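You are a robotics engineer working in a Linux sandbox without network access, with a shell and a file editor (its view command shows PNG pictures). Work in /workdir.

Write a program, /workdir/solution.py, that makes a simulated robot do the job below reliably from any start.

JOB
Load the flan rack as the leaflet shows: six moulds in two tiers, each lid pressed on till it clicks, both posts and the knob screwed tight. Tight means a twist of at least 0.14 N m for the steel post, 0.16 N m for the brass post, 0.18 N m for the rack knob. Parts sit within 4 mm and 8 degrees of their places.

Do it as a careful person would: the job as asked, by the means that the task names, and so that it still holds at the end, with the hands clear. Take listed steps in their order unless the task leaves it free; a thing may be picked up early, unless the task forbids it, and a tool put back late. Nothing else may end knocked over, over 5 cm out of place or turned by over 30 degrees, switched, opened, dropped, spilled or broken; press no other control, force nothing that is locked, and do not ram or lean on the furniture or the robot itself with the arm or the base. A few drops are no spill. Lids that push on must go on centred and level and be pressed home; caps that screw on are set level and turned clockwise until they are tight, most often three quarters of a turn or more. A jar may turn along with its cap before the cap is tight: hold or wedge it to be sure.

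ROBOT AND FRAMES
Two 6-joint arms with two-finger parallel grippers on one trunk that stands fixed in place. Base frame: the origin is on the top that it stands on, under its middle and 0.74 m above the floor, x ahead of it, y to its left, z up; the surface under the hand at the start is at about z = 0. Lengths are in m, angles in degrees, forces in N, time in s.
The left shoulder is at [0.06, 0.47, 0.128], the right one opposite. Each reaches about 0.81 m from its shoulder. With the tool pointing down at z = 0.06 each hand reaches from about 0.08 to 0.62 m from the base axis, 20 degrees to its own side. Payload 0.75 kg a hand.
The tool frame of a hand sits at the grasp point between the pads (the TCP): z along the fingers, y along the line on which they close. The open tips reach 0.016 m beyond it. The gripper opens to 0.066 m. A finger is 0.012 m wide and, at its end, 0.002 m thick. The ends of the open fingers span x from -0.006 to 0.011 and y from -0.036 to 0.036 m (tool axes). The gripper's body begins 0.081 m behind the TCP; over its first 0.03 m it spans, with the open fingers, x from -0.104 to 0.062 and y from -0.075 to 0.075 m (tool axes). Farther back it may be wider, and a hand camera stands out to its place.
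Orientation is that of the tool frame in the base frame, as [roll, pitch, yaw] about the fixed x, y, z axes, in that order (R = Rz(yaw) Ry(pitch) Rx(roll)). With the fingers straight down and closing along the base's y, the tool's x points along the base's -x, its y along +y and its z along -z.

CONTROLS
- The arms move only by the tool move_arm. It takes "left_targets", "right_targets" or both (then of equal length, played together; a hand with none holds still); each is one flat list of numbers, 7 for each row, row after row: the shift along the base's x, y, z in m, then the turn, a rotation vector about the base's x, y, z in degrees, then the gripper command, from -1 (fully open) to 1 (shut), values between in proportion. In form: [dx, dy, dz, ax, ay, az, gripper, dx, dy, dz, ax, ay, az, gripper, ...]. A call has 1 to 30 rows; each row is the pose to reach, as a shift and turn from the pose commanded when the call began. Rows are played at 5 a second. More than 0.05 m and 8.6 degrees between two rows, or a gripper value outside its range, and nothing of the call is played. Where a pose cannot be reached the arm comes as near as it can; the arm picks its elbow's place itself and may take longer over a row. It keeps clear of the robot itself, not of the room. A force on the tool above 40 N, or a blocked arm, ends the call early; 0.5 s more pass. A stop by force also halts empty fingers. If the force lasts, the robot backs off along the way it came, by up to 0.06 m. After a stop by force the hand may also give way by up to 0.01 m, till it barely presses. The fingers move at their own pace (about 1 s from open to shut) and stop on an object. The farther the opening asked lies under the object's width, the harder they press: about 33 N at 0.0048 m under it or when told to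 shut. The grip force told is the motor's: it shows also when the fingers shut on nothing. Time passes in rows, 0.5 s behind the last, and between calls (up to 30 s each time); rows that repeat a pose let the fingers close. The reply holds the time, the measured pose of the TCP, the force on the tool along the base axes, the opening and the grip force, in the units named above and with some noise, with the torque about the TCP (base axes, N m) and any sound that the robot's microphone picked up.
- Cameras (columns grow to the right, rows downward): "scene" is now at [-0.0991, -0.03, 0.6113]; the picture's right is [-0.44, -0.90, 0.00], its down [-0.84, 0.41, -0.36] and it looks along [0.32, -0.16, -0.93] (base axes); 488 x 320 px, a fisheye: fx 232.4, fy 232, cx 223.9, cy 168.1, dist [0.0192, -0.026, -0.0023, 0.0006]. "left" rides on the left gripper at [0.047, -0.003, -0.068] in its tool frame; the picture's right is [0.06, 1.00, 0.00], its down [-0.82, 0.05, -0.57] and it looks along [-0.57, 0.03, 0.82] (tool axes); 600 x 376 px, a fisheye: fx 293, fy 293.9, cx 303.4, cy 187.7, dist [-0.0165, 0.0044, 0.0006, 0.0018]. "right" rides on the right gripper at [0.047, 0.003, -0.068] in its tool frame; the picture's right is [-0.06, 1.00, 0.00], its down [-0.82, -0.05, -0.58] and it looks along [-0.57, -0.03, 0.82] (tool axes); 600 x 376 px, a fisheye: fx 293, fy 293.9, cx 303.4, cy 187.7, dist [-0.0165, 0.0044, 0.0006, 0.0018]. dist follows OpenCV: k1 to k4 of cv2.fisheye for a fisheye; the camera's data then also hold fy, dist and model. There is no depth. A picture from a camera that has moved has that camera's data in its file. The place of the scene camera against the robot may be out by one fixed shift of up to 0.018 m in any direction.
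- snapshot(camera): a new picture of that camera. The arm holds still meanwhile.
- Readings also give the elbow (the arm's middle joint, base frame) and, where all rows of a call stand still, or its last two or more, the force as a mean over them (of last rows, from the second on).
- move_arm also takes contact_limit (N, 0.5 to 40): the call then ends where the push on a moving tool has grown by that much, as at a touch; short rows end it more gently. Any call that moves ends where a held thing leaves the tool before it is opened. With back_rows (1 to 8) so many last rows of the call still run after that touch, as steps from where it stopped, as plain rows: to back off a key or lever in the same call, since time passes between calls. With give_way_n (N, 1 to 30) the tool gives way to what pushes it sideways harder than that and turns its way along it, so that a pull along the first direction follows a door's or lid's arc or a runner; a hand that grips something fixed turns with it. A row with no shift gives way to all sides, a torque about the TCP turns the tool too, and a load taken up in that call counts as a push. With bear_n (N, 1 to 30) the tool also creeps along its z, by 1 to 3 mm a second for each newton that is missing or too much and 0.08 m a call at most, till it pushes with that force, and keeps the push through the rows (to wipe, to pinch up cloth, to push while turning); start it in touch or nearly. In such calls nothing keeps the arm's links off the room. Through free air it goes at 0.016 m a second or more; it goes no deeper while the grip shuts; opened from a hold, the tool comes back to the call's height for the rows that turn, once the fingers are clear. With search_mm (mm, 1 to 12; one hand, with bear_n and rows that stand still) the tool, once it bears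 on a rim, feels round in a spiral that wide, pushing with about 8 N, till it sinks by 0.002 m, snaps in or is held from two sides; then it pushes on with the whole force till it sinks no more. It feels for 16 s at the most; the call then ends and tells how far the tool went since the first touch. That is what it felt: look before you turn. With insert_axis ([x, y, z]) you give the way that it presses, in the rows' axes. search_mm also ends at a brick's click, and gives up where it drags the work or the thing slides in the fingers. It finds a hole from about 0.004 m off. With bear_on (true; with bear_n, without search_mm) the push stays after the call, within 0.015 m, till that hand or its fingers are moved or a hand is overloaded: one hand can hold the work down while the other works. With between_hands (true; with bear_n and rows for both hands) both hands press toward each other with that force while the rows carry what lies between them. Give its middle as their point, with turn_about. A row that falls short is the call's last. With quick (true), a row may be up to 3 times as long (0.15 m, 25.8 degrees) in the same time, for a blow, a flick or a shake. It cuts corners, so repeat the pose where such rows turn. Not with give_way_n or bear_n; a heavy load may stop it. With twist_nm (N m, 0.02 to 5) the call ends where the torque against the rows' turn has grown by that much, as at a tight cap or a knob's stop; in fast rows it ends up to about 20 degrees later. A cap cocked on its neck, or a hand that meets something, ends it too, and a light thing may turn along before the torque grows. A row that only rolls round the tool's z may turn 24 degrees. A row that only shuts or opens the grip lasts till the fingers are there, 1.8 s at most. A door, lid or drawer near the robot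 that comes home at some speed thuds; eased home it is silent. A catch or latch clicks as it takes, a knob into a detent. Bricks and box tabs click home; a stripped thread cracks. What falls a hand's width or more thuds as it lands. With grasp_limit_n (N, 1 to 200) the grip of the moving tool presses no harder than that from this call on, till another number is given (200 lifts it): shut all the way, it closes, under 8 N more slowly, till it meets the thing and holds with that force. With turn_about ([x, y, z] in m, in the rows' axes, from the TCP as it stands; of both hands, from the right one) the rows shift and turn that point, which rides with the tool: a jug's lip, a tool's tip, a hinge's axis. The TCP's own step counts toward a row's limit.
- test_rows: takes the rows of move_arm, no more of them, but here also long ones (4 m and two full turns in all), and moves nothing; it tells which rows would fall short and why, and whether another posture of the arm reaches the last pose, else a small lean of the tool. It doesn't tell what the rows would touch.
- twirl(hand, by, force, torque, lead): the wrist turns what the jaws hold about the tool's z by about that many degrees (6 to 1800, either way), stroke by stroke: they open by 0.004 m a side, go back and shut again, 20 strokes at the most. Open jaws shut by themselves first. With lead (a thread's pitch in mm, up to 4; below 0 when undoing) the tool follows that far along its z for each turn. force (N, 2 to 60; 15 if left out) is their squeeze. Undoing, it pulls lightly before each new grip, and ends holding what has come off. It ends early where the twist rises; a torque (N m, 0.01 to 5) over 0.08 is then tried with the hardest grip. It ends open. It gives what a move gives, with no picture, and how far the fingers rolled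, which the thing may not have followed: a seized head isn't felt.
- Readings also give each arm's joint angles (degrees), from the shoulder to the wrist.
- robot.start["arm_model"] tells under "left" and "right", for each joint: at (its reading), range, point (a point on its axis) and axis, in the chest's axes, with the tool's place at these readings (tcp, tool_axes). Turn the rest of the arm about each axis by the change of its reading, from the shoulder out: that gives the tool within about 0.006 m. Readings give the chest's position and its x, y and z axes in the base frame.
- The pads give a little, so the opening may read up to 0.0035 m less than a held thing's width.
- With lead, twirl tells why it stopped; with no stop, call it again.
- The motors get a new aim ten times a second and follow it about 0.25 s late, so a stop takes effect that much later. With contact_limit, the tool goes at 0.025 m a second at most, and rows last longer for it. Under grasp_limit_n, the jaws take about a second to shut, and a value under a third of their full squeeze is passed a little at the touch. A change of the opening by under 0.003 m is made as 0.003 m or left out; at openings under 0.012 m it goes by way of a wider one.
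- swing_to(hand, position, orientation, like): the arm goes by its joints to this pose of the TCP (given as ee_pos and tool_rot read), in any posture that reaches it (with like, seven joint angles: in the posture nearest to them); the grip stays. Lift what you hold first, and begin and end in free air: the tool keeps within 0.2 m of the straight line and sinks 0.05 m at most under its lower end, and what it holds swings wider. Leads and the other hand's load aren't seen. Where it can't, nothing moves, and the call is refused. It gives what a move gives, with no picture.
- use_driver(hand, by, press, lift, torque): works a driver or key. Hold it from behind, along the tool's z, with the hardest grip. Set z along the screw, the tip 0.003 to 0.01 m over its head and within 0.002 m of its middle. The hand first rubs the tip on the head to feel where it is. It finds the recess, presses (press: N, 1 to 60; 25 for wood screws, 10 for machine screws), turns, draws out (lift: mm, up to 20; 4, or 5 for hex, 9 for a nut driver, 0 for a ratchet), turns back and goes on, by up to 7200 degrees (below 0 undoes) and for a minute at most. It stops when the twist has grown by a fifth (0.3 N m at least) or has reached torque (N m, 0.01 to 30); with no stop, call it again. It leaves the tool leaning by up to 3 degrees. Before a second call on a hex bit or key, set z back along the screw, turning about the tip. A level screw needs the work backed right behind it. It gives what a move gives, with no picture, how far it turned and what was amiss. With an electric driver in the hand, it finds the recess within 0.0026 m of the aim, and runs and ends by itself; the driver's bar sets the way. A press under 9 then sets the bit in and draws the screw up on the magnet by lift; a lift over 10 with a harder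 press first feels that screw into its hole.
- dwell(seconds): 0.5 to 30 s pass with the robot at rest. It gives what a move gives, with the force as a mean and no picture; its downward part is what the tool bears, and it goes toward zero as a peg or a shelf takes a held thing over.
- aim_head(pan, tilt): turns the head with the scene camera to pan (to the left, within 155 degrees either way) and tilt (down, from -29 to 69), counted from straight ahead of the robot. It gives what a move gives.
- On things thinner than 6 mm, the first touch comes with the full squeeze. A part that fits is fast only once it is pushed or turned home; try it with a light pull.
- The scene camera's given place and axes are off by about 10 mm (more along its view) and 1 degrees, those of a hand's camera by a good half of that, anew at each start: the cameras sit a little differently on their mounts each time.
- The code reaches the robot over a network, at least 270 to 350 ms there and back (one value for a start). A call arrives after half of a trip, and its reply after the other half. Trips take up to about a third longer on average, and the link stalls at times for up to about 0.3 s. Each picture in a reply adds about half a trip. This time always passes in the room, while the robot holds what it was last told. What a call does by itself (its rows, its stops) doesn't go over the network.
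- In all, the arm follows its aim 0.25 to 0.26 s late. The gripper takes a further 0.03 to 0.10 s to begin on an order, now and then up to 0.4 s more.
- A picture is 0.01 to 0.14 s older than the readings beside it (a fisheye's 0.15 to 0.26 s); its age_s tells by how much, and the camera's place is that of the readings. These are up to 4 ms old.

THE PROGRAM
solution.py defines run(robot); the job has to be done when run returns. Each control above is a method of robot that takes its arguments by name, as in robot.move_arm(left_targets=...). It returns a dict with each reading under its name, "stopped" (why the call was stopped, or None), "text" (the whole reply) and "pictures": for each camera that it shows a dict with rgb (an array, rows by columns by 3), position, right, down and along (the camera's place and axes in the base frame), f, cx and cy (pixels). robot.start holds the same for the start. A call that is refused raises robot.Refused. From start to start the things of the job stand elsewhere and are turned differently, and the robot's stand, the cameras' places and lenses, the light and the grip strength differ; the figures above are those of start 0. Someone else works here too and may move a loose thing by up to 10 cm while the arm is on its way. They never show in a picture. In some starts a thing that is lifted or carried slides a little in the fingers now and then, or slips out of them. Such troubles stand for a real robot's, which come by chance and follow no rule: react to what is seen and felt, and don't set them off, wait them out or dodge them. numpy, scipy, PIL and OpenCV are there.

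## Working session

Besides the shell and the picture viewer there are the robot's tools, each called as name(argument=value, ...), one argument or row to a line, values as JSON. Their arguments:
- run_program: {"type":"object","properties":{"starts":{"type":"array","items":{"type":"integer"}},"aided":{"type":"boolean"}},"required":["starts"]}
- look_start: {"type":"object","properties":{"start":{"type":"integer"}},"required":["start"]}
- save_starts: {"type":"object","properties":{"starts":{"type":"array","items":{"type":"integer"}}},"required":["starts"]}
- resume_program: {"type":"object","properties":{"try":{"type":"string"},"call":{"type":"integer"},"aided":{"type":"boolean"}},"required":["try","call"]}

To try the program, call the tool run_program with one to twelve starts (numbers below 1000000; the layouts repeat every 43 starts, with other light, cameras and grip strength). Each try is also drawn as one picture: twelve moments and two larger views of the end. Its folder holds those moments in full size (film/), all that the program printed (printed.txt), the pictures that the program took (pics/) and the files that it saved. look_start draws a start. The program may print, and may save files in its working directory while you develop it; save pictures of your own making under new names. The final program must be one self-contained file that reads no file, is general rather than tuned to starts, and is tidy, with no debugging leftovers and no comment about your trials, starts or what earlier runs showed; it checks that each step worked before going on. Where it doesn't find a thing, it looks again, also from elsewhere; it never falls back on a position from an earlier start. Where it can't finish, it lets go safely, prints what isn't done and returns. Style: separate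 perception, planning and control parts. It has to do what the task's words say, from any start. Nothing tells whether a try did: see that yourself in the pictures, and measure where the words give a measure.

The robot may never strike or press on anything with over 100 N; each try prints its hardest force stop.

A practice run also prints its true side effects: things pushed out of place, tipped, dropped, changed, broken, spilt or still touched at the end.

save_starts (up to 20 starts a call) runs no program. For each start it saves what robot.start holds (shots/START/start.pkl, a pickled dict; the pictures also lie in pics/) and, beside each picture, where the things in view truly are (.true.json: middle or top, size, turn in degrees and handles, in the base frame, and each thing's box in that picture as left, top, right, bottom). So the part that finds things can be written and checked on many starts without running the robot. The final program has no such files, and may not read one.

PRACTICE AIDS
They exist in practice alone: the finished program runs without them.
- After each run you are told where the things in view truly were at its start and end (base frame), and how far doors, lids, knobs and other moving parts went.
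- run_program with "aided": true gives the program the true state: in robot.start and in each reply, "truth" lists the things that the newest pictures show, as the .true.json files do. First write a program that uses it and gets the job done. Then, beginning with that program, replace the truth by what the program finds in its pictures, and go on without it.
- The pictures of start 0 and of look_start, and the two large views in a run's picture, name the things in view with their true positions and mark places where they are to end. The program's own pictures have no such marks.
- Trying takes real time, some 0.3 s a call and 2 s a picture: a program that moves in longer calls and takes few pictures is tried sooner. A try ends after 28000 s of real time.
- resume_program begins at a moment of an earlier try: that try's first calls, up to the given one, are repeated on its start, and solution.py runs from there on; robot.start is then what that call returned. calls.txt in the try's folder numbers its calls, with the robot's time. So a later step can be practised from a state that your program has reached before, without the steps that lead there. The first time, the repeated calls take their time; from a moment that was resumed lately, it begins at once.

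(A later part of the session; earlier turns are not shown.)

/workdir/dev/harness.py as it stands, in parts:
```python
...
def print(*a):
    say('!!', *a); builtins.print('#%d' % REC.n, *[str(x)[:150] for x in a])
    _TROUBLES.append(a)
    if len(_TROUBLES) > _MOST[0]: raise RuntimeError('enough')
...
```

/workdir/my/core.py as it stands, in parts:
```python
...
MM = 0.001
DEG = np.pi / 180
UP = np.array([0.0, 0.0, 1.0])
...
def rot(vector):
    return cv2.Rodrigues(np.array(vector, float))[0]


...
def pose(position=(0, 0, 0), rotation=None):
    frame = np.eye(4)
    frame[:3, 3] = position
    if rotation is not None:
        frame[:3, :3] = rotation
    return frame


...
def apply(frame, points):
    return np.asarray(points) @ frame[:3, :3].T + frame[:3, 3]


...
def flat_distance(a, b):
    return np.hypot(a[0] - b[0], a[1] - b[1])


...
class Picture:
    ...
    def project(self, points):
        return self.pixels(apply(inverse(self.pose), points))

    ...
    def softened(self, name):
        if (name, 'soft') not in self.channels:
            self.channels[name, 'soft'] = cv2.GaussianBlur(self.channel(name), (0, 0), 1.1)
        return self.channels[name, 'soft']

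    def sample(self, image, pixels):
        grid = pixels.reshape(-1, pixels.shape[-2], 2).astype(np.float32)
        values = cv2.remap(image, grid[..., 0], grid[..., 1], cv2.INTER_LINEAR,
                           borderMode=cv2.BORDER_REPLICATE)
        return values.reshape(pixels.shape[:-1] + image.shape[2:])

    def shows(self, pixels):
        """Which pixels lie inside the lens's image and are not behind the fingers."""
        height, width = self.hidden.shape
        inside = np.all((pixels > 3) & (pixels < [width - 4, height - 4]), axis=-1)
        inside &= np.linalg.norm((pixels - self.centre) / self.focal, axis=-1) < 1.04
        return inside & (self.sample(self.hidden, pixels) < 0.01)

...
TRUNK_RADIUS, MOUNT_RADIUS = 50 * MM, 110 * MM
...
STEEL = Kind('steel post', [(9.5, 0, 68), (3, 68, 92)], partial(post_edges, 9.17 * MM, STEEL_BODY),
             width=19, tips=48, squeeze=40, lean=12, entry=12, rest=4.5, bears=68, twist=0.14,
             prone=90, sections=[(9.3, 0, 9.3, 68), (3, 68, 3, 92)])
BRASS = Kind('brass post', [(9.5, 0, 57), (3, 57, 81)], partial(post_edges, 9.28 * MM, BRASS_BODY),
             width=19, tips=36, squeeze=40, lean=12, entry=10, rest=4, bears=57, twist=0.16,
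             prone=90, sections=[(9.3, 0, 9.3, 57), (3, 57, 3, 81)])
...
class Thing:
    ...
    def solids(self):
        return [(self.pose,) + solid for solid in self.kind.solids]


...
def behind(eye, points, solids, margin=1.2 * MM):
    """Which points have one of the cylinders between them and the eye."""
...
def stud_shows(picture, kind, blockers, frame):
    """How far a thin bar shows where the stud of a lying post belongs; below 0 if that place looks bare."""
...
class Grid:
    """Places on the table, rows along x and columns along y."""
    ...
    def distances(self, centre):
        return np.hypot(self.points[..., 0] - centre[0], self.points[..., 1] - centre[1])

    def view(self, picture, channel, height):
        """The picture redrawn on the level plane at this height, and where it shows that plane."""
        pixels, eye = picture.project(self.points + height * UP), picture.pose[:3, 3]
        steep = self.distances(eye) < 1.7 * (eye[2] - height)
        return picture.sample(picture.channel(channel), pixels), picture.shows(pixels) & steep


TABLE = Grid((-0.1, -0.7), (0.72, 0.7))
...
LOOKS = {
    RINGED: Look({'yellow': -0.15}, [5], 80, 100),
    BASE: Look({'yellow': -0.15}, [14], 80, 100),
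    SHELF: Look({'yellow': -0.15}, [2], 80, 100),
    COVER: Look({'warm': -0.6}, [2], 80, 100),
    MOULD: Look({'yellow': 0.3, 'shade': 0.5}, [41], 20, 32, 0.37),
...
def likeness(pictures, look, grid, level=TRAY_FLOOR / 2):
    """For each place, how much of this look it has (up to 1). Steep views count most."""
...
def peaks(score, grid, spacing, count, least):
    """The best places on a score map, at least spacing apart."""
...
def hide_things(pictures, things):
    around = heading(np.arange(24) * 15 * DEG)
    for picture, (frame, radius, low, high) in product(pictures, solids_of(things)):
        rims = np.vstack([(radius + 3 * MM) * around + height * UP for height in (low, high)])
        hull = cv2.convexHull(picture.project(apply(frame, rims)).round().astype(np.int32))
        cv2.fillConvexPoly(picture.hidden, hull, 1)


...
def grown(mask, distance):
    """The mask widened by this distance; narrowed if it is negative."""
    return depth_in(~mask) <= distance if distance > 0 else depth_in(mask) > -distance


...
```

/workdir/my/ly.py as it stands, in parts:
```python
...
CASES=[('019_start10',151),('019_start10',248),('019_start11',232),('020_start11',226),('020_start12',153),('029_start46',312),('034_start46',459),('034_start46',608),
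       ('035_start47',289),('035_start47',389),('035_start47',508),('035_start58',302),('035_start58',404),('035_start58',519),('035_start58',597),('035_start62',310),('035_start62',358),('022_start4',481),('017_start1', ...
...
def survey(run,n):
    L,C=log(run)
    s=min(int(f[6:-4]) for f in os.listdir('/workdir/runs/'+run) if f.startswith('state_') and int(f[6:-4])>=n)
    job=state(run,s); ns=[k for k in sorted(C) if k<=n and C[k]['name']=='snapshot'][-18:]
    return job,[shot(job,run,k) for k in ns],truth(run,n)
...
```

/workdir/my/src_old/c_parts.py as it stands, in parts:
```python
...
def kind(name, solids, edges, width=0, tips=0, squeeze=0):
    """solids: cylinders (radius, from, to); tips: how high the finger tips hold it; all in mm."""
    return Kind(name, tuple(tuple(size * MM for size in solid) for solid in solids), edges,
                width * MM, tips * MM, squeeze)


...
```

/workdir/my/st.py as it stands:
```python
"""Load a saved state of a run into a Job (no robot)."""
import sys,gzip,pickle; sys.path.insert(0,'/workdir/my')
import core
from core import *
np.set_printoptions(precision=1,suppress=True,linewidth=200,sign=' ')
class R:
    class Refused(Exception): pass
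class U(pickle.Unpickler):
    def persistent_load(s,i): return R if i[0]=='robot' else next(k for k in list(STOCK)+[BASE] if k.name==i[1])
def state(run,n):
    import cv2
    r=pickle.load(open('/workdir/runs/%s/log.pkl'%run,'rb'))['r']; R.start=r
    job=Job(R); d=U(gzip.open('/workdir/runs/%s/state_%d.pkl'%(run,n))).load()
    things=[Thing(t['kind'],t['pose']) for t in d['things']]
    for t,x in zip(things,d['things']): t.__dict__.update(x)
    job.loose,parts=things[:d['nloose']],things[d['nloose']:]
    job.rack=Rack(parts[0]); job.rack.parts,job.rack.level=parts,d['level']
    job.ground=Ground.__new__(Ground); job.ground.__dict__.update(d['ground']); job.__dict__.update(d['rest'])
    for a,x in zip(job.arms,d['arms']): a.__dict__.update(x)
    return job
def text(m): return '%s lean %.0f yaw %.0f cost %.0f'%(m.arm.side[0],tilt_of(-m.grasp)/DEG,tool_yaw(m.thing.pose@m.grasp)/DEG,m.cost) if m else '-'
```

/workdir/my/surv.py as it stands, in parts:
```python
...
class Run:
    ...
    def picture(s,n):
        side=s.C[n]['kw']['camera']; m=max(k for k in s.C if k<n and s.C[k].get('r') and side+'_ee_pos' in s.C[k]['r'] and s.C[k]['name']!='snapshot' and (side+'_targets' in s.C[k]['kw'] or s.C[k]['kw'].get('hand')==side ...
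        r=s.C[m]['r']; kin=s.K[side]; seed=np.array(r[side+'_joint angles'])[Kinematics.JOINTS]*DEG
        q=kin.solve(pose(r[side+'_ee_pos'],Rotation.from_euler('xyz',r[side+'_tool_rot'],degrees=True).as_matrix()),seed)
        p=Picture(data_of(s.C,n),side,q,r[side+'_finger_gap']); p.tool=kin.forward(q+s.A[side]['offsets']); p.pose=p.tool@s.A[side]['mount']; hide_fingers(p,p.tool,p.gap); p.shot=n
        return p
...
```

View /workdir/my/a.png

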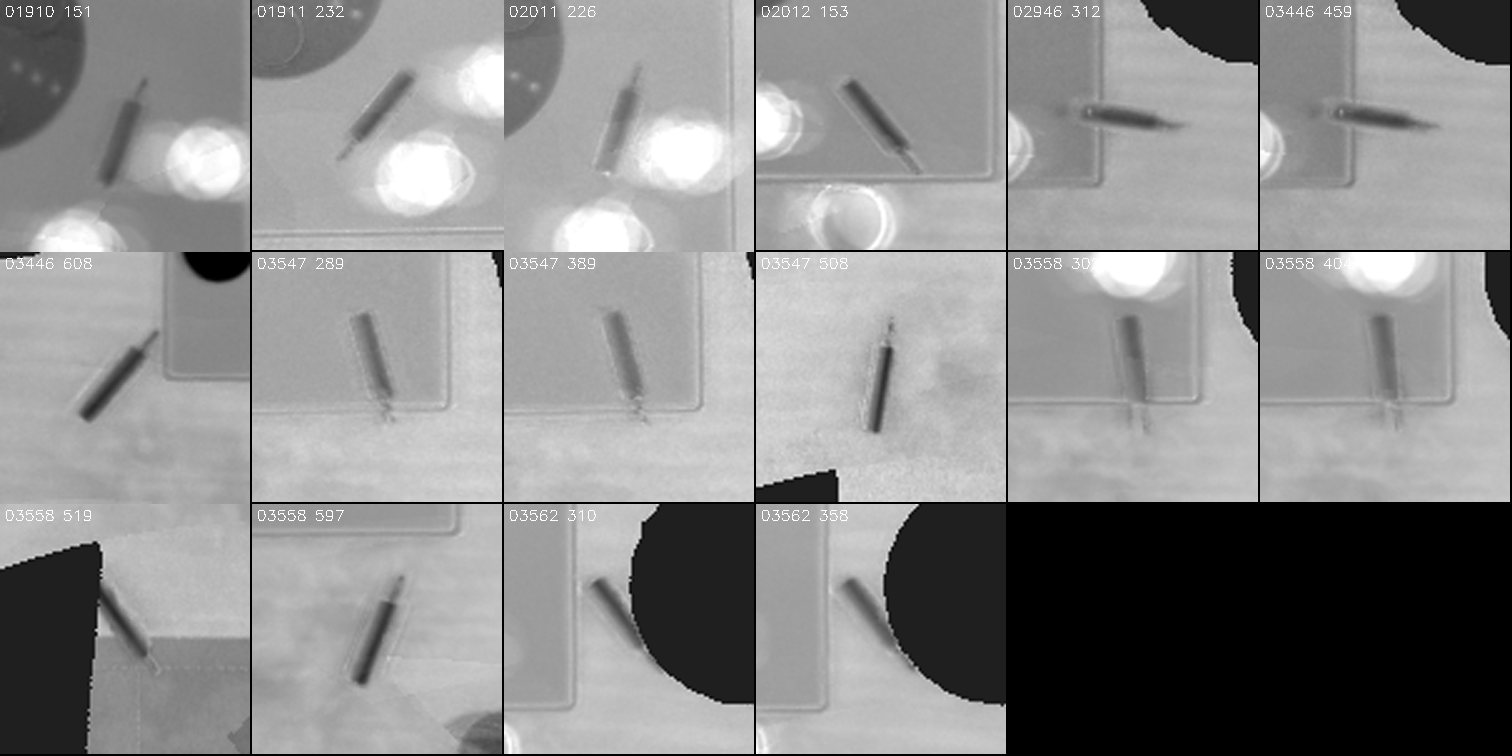

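```bash
cd /workdir/my && cat > bar.py <<'E'
from ly import *
def bar_pairs(kind):
    """Points on a lying post's body and beside it, about its middle: (2 on/beside, 2 sides, n, 3)."""
    half = kind.bears / 2 / MM
    flanks = [[(-3, 4.5, s), (-3, 11, s)] for s in np.linspace(5 - half, half - 5, 7)]
    ends = [[(-3, y, half - 4), (-3, 1.4 * y, half + 4)] for y in (-4.5, 4.5)]
    pairs = np.transpose(flanks + ends, (1, 0, 2)) * MM
    return np.stack([pairs, pairs * [1, -1, -1]], 1)
def bar_pairs(kind):
    half = kind.bears / 2 / MM
    flanks = np.array([[(-3, 4.5, s), (-3, 11, s)] for s in np.linspace(5 - half, half - 5, 7)])
    ends = np.array([[(-3, y, half - 4), (-3, 1.4 * y, half + 4)] for y in (-4.5, 4.5)])
    return np.transpose([np.vstack([flanks, ends]), np.vstack([flanks * [1, -1, 1], ends * [1, 1, -1]])], (2, 0, 1, 3)) * MM
def coarse(pictures, kind, grid):
    total, weight = np.zeros((2,) + grid.shape, np.float32)
    for p in pictures:
        val, seen = grid.view(p, 'yellow', 16 * MM); eye = p.pose[:3, 3]
        w = seen * (1 + (grid.distances(eye) / eye[2]) ** 2) ** -2
        total += w * val; weight += w
    plan = np.pad(np.where(weight > 0, total / (weight + 1e-9), np.nan) / CON[kind], 30, constant_values=np.nan)
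    pairs = bar_pairs(kind); best = np.zeros(grid.shape, np.float32); ways = np.zeros(grid.shape)
    for way in np.arange(0, 180, 6) * DEG:
        at = 30 + np.round(pairs @ (rot(way * UP) @ rot([0, np.pi / 2, 0])).T / grid.STEP).astype(int)
        val = np.array([plan[r:r + grid.shape[0], c:c + grid.shape[1]] for r, c, _ in at.reshape(-1, 3)]).reshape(pairs.shape[:3] + grid.shape)
        s = np.nan_to_num(np.tanh(val[0] - val[1]).min(0)).mean(0)
        ways[s > best] = way; best = np.maximum(best, s)
    return best, ways
CON = {STEEL: -0.15, BRASS: 0.25}
def fine(pictures, kind, x):
    pairs = bar_pairs(kind); flat = pairs.reshape(-1, 3)
    def scores(xs):
        points = flat @ Rotation.from_euler('yz', xs[:, 3:]).as_matrix().transpose(0, 2, 1) + xs[:, None, :3]
        total = weight = 0
        for p in pictures:
            px = p.project(points); eye = p.pose[:3, 3]
            on, off = np.moveaxis(p.sample(p.softened('yellow'), px).reshape((-1,) + pairs.shape[:3]), 1, 0)
            seen = p.shows(p.project(points[len(xs) // 2])).reshape(pairs.shape[:3]).all((0, 1)) * (1 + (flat_distance(eye, x) / eye[2]) ** 2) ** -2
            total = total + np.tanh((on - off) / CON[kind] / 1.5).min(1) @ seen; weight += seen.sum()
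        return total / (weight + 1)
    moves = np.array(list(product((-1, 0, 1), repeat=5))) * [3 * MM, 3 * MM, 4 * MM, 6 * DEG, 4 * DEG]
    for size in (1, 1, 1, 1, .5, .5, .5, .25, .25, .12):
        s = scores(x + size * moves); x = x + size * moves[s.argmax()]
    return x, s.max()
if __name__ == '__main__':
    import time
    for run, n in CASES + [('035_start47', 65), ('035_start58', 65), ('035_start62', 65), ('029_start44', 65), ('029_start45', 65), ('029_start49', 65), ('029_start52', 65)]:
        job, P, t = survey(run, n); c = np.array(t['centre'])
        hide_things(P, job.rack.parts + [x for x in job.loose if not x.kind.twist])
        free = grown(job.ground.table, -10 * MM) & (TABLE.distances((0, 0)) > TRUNK_RADIUS + 20 * MM)
        for sh in job.shoulders: free &= TABLE.distances(sh) > MOUNT_RADIUS
        stand = (likeness(P, LOOKS[STEEL], TABLE) * free)
        t0 = time.process_time(); best, ways = coarse(P, STEEL, TABLE); best *= free; t1 = time.process_time()
        out = '%s %d tilt %3d stand %.2f/%.2f |' % (run[:3] + run[9:], n, t['tilt'], stand[TABLE.distances(c) < .06].max(), stand[TABLE.distances(c) > .06].max())
        for place in peaks(best, TABLE, .05, 2, 0):
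            k = np.unravel_index(TABLE.distances(place).argmin(), TABLE.shape)
            x, s = fine(P, STEEL, np.r_[place[:2], 13 * MM, np.pi / 2, ways[k]])
            d = x[:3] - c; a = np.array([np.cos(x[4]), np.sin(x[4]), 0])
            out += ' c %.2f f %.2f along %5.1f side %5.1f z %4.1f tilt %3.0f |' % (best[k], s, d @ a / MM, np.cross(a, d)[2] / MM, d[2] / MM, x[3] / DEG)
        print(out, '%.1fs' % (t1 - t0), flush=True)
E
python bar.py
```

```text
01910 151 tilt  90 stand 0.41/0.47 | c 0.62 f 0.45 along  15.2 side   2.3 z  1.0 tilt  90 | c 0.39 f 0.22 along  54.5 side 258.5 z 21.5 tilt 103 | 1.6s
01910 248 tilt   0 stand 0.21/0.32 | c 0.28 f -0.01 along -452.7 side 303.8 z -14.5 tilt  95 | c 0.22 f 0.08 along -42.9 side -555.1 z -40.0 tilt  93 | 1.3s
01911 232 tilt  90 stand 0.29/0.42 | c 0.75 f 0.55 along -12.0 side  -4.2 z -0.5 tilt  89 | c 0.25 f 0.03 along -361.7 side 293.0 z -9.0 tilt  75 | 1.3s
02011 226 tilt  90 stand 0.33/0.36 | c 0.72 f 0.50 along   6.6 side  -4.7 z  0.5 tilt  90 | c 0.27 f 0.15 along 321.9 side -613.5 z -3.5 tilt 112 | 1.3s
02012 153 tilt  90 stand 0.30/0.53 | c 0.71 f 0.52 along   8.0 side   0.5 z -0.5 tilt  90 | c 0.30 f 0.17 along 134.7 side 277.7 z 17.5 tilt 112 | 1.3s
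02946 312 tilt 106 stand 0.33/0.34 | c 0.69 f 0.49 along   6.8 side  -3.3 z -1.5 tilt  65 | c 0.32 f 0.15 along  22.3 side -591.9 z -9.0 tilt  86 | 1.3s
03446 459 tilt 106 stand 0.32/0.35 | c 0.69 f 0.50 along   6.4 side  -3.2 z -0.5 tilt  71 | c 0.30 f 0.08 along 154.8 side 583.1 z -2.5 tilt  81 | 1.3s
03446 608 tilt  90 stand 0.30/0.34 | c 0.85 f 0.69 along   8.1 side  -3.5 z  0.5 tilt  91 | c 0.28 f 0.09 along  60.5 side 790.0 z  1.5 tilt  91 | 1.2s
03547 289 tilt  90 stand 0.32/0.38 | c 0.67 f 0.50 along  17.1 side  -1.6 z  0.0 tilt  89 | c 0.38 f 0.14 along 157.1 side 306.0 z  7.5 tilt 102 | 1.4s
03547 389 tilt  90 stand 0.24/0.36 | c 0.65 f 0.50 along  17.7 side  -1.6 z  0.0 tilt  91 | c 0.46 f 0.21 along 177.8 side 301.2 z 13.0 tilt  87 | 1.2s
03547 508 tilt  90 stand 0.52/0.45 | c 0.84 f 0.60 along  11.3 side   3.0 z  2.5 tilt  82 | c 0.41 f 0.07 along 247.7 side 141.9 z 13.5 tilt 103 | 1.3s
03558 302 tilt  84 stand 0.17/0.36 | c 0.55 f 0.45 along  12.3 side  -1.6 z -2.0 tilt  96 | c 0.24 f 0.06 along -440.6 side 600.9 z -11.0 tilt  95 | 1.2s
03558 404 tilt  84 stand 0.15/0.37 | c 0.60 f 0.47 along  12.4 side  -2.5 z -1.5 tilt  94 | c 0.21 f 0.01 along -314.1 side 120.0 z -8.5 tilt  90 | 1.2s
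03558 519 tilt  90 stand 0.58/0.42 | c 0.29 f 0.12 along 430.2 side -826.0 z -1.5 tilt  86 | c 0.21 f 0.01 along -331.1 side  30.0 z 12.5 tilt  94 | 1.2s
03558 597 tilt  90 stand 0.43/0.37 | c 0.80 f 0.58 along  11.8 side   3.2 z  1.5 tilt  90 | c 0.24 f 0.27 along -22.4 side   3.3 z  1.0 tilt  92 | 1.2s
03562 310 tilt  90 stand 0.41/0.34 | c 0.50 f 0.57 along  11.7 side  -2.1 z  3.0 tilt  88 | c 0.26 f 0.25 along  90.4 side 414.5 z 18.5 tilt 121 | 1.2s
03562 358 tilt  90 stand 0.51/0.36 | c 0.51 f 0.56 along  12.0 side  -2.4 z  4.0 tilt  91 | c 0.27 f 0.12 along 235.7 side -529.8 z -3.0 tilt 102 | 1.2s
0224 481 tilt   0 stand 0.07/0.36 | c 0.32 f 0.22 along   6.7 side 491.3 z -26.5 tilt 118 | c 0.26 f 0.10 along 165.5 side -462.3 z -46.0 tilt  97 | 1.3s
0171 162 tilt   0 stand 0.74/0.58 | c 0.31 f 0.10 along -11.7 side 473.9 z -40.5 tilt 100 | c 0.21 f 0.06 along -371.2 side 686.8 z -43.5 tilt  97 | 1.4s
0171 336 tilt   0 stand 0.78/0.47 | c 0.23 f 0.11 along -563.0 side  22.9 z -47.5 tilt  94 | c 0.21 f 0.11 along -61.1 side  -5.0 z -29.5 tilt  91 | 1.3s
0171 897 tilt   0 stand 0.00/0.35 | c 0.24 f 0.11 along -478.5 side -180.5 z -56.5 tilt  91 | c 0.24 f 0.09 along 760.1 side  17.3 z -44.0 tilt  85 | 1.3s
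03446 530 tilt   0 stand 0.72/0.36 | c 0.38 f 0.16 along 473.4 side -691.7 z -40.5 tilt  93 | c 0.33 f 0.17 along  -1.0 side  34.3 z -34.5 tilt  97 | 1.3s
03547 65 tilt   0 stand 0.40/0.63 | c 0.38 f 0.09 along 133.8 side 253.9 z -42.0 tilt  88 | c 0.32 f 0.24 along 338.3 side  79.3 z -37.0 tilt  91 | 1.3s
03558 65 tilt   0 stand 0.12/0.48 | c 0.20 f 0.11 along -260.2 side -399.4 z -26.5 tilt  94 | c 0.18 f 0.06 along -330.4 side 380.7 z -30.5 tilt  91 | 1.3s
03562 65 tilt   0 stand 0.51/0.33 | c 0.19 f 0.08 along 160.9 side -456.2 z -37.5 tilt 111 | c 0.19 f 0.05 along 262.3 side -265.0 z -41.0 tilt  80 | 1.4s
02944 65 tilt   0 stand 0.20/0.35 | c 0.35 f 0.19 along 218.1 side -668.9 z -33.5 tilt 109 | c 0.20 f 0.09 along  69.6 side -477.4 z -36.5 tilt 104 | 1.2s
02945 65 tilt   0 stand 0.41/0.41 | c 0.24 f 0.31 along 337.3 side -75.2 z -36.5 tilt 121 | c 0.20 f 0.08 along -473.1 side -130.3 z -34.0 tilt 115 | 1.2s
02949 65 tilt   0 stand 0.19/0.38 | c 0.47 f 0.24 along  74.3 side -707.4 z -37.5 tilt  94 | c 0.21 f 0.25 along -42.7 side 297.3 z -47.5 tilt 127 | 1.2s
02952 65 tilt   0 stand 0.40/0.37 | c 0.38 f 0.14 along 191.5 side -692.1 z -38.0 tilt  98 | c 0.35 f 0.16 along -72.7 side -724.4 z -27.5 tilt  96 | 1.2s
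```

```bash
cd /workdir/my && cat > bar2.py <<'E'
from bar import *
def stud2(picture, kind, frame, chan):
    eye = picture.pose[:3, 3]
    side = np.cross(frame[:3, 2], eye - frame[:3, 3])
    axis = apply(frame, np.linspace(kind.bears + 5 * MM, kind.height - 3 * MM, 10)[:, None] * UP)
    pixels = picture.project(axis + np.reshape([8, -8, -2, -1, 0, 1, 2], (-1, 1, 1)) * MM * side / np.linalg.norm(side))
    colours = picture.sample(picture.softened('colour'), pixels)
    contrast = np.linalg.norm(colours[:2, None] - colours[2:], axis=-1).min(0).max(0) / (colours.mean() + 10)
    seen = picture.shows(pixels).all(0) & ~behind(eye, axis, [(frame, *kind.solids[0])])
    return (np.tanh(contrast / 0.2) - 0.5) @ seen
for run, n in CASES[:17]:
    job, P, t = survey(run, n); c = np.array(t['centre'])
    if t['tilt'] < 30: continue
    hide_things(P, job.rack.parts + [x for x in job.loose if not x.kind.twist])
    g = Grid(c - .06, c + .06); best, ways = coarse(P, STEEL, g); k = np.unravel_index(best.argmax(), g.shape)
    x, s = fine(P, STEEL, np.r_[g.points[k][:2], 13 * MM, np.pi / 2, ways[k]])
    d = x[:3] - c; a = np.array([np.cos(x[4]), np.sin(x[4]), 0])
    if d @ a > 0: x[3], x[4] = np.pi - x[3], x[4] + np.pi
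    mid = pose(x[:3], Rotation.from_euler('yz', x[3:]).as_matrix())
    right, wrong = mid @ pose(-STEEL.bears / 2 * UP), mid @ pose(STEEL.bears / 2 * UP, rot([0, np.pi, 0]))
    Q = sorted(P, key=lambda p: flat_distance(p.pose[:3, 3], c))[:9]
    print(run, n, '%.2f tilt %.0f (%d)' % (s, x[3] / DEG, t['tilt']), [('%.0f/%.0f' % (stud_shows(p, STEEL, [], right), stud_shows(p, STEEL, [], wrong))) for p in Q], '%.0f/%.0f' % tuple(sum(stud_shows(p, STEEL, [], f) for p in P) for f in (right, wrong)))
E
python bar2.py
```

```text
019_start10 151 0.45 tilt 90 (90) ['2/0', '-0/-2', '4/-3', '0/0', '4/-1', '0/0', '3/-3', '1/0', '5/0'] 27/-13
019_start11 232 0.55 tilt 89 (90) ['5/-3', '0/0', '0/-2', '0/0', '5/-1', '3/-2', '0/-3', '5/-2', '4/0'] 21/-13
020_start11 226 0.50 tilt 90 (90) ['5/0', '0/0', '4/-1', '3/-3', '0/0', '4/1', '5/0', '5/-0', '5/0'] 37/-2
020_start12 153 0.52 tilt 91 (90) ['0/-3', '0/0', '5/-3', '5/0', '0/-1', '5/-4', '0/0', '0/0', '0/0'] 22/-13
029_start46 312 0.50 tilt 109 (106) ['3/-0', '0/0', '2/1', '3/0', '0/0', '1/3', '0/0', '0/3', '1/1'] 15/13
034_start46 459 0.50 tilt 109 (106) ['4/-2', '0/0', '4/-4', '0/0', '3/-0', '1/3', '0/0', '1/4', '4/-2'] 24/1
034_start46 608 0.69 tilt 89 (90) ['4/-4', '4/0', '0/-2', '0/0', '0/0', '3/0', '0/0', '4/0', '0/0'] 29/-10
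035_start47 289 0.50 tilt 90 (90) ['0/-3', '0/0', '4/-0', '4/-3', '5/-0', '0/-3', '0/0', '4/0', '0/0'] 29/-21
035_start47 389 0.50 tilt 90 (90) ['1/-3', '0/0', '4/-3', '2/-4', '0/0', '0/-3', '4/0', '4/0', '0/0'] 27/-22
035_start47 508 0.60 tilt 98 (90) ['4/-3', '5/-4', '4/0', '0/0', '0/0', '0/0', '0/0', '0/0', '0/0'] 13/-7
035_start58 302 0.45 tilt 84 (84) ['0/-0', '3/-0', '0/0', '3/0', '0/1', '3/0', '0/0', '0/0', '0/0'] 22/5
035_start58 404 0.48 tilt 85 (84) ['0/-0', '0/0', '3/0', '4/0', '0/-0', '1/-0', '0/0', '0/0', '0/0'] 22/2
035_start58 519 0.44 tilt 118 (90) ['0/0', '1/0', '0/0', '0/0', '0/0', '0/0', '0/0', '0/0', '0/0'] 1/0
035_start58 597 0.58 tilt 90 (90) ['5/0', '0/0', '5/-3', '0/0', '0/0', '0/-4', '0/0', '0/0', '4/0'] 26/-7
035_start62 310 0.57 tilt 92 (90) ['0/3', '0/0', '0/4', '0/0', '0/0', '0/0', '0/0', '0/3', '0/4'] 0/18
035_start62 358 0.56 tilt 88 (90) ['0/0', '0/3', '0/0', '0/3', '0/0', '0/0', '0/3', '0/4', '0/4'] 0/27
```

```bash
cd /workdir/my && cat > bar3.py <<'E'
from bar import *
def stud(picture, kind, frame, chans):
    eye = picture.pose[:3, 3]
    side = np.cross(frame[:3, 2], eye - frame[:3, 3])
    axis = apply(frame, np.linspace(kind.bears + 5 * MM, kind.height - 3 * MM, 10)[:, None] * UP)
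    pixels = picture.project(axis + np.reshape([8, -8, -2.5, -1.2, 0, 1.2, 2.5], (-1, 1, 1)) * MM * side / np.linalg.norm(side))
    seen = picture.shows(pixels).all(0) & ~behind(eye, axis, [(frame, *kind.solids[0])])
    out = []
    for ch, scale in chans:
        val = picture.sample(picture.softened(ch), pixels)
        out.append((np.tanh(np.maximum(val[:2].min(0) - val[2:].min(0), 0) / scale) - .5) @ seen)
    return np.r_[out, seen.sum()]
import ly
for run, n in CASES[:17]:
    job, P, t = survey(run, n); c = np.array(t['centre'])
    if t['tilt'] < 30: continue
    g = Grid(c - .06, c + .06); masks=[p.hidden.copy() for p in P]
    hide_things(P, job.rack.parts + [x for x in job.loose if not x.kind.twist])
    best, ways = coarse(P, STEEL, g); k = np.unravel_index(best.argmax(), g.shape)
    x, s = fine(P, STEEL, np.r_[g.points[k][:2], 13 * MM, np.pi / 2, ways[k]])
    d = x[:3] - c; a = np.array([np.cos(x[4]), np.sin(x[4]), 0])
    if d @ a > 0: x[3], x[4] = np.pi - x[3], x[4] + np.pi
    mid = pose(x[:3], Rotation.from_euler('yz', x[3:]).as_matrix())
    right, wrong = mid @ pose(-STEEL.bears / 2 * UP), mid @ pose(STEEL.bears / 2 * UP, rot([0, np.pi, 0]))
    Q = [p for p in P if flat_distance(p.pose[:3, 3], c) < .3]
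    CH = [('yellow', .1), ('shade', .2), ('lively', .25), ('warm', .1)]
    print(run, n, *[sum(stud(p, STEEL, f, CH) for p in Q) for f in (right, wrong)])
E
python bar3.py
```

```text
019_start10 151 [  9.1   8.5  13.2 -31.6  70. ] [-22.  -20.5 -20.6 -22.9  47. ]
019_start11 232 [ 10.1   8.9  12.4 -23.5  50. ] [-26.9 -29.6 -29.5 -28.4  60. ]
020_start11 226 [  8.9  21.3  21.4 -34.2  73. ] [-18.1 -11.3 -12.8 -19.1  41. ]
020_start12 153 [  4.4  11.4  11.2 -19.9  40. ] [-18.5 -15.1 -16.3 -19.1  39. ]
029_start46 312 [  7.3   3.7   7.1   8.9  37. ] [-12.2 -10.7 -11.2 -17.6  49. ]
034_start46 459 [ 16.9   4.4  12.5  18.3  39. ] [-22.5 -14.1 -16.1 -24.6  51. ]
034_start46 608 [ 7.4 -5.8 -1.4 -4.4 47. ] [-10.  -14.1 -13.5  -9.7  29. ]
035_start47 289 [10.5  6.4  7.1 -6.5 40. ] [-15.6 -15.8 -15.7 -16.5  35. ]
035_start47 389 [  9.9   6.1   6.7 -14.6  39. ] [-17.9 -17.7 -17.3 -19.2  40. ]
035_start47 508 [  6.3   1.6   5.1  13.1  30. ] [-9.6 -9.8 -9.2 -9.9 20. ]
035_start58 302 [  6.8   0.7   4.1   9.7  27. ] [-5.  -5.7 -5.8 -6.6 14. ]
035_start58 404 [ 9.5 -6.6 -2.4  6.1 32. ] [-3.  -2.8 -2.9 -3.1  7. ]
035_start58 519 [ 1.3 -1.5 -1.5  1.3  3. ] [ 0.  0.  0.  0.  0.]
035_start58 597 [ 11.7   3.2   5.1  14.4  30. ] [-8.5 -9.3 -9.5 -9.2 20. ]
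035_start62 310 [ 0.  0.  0.  0.  0.] [-17.4  -3.6  -6.  -20.   40. ]
035_start62 358 [ 0.  0.  0.  0.  0.] [-23.   -2.3  -6.2 -26.8  54. ]
```

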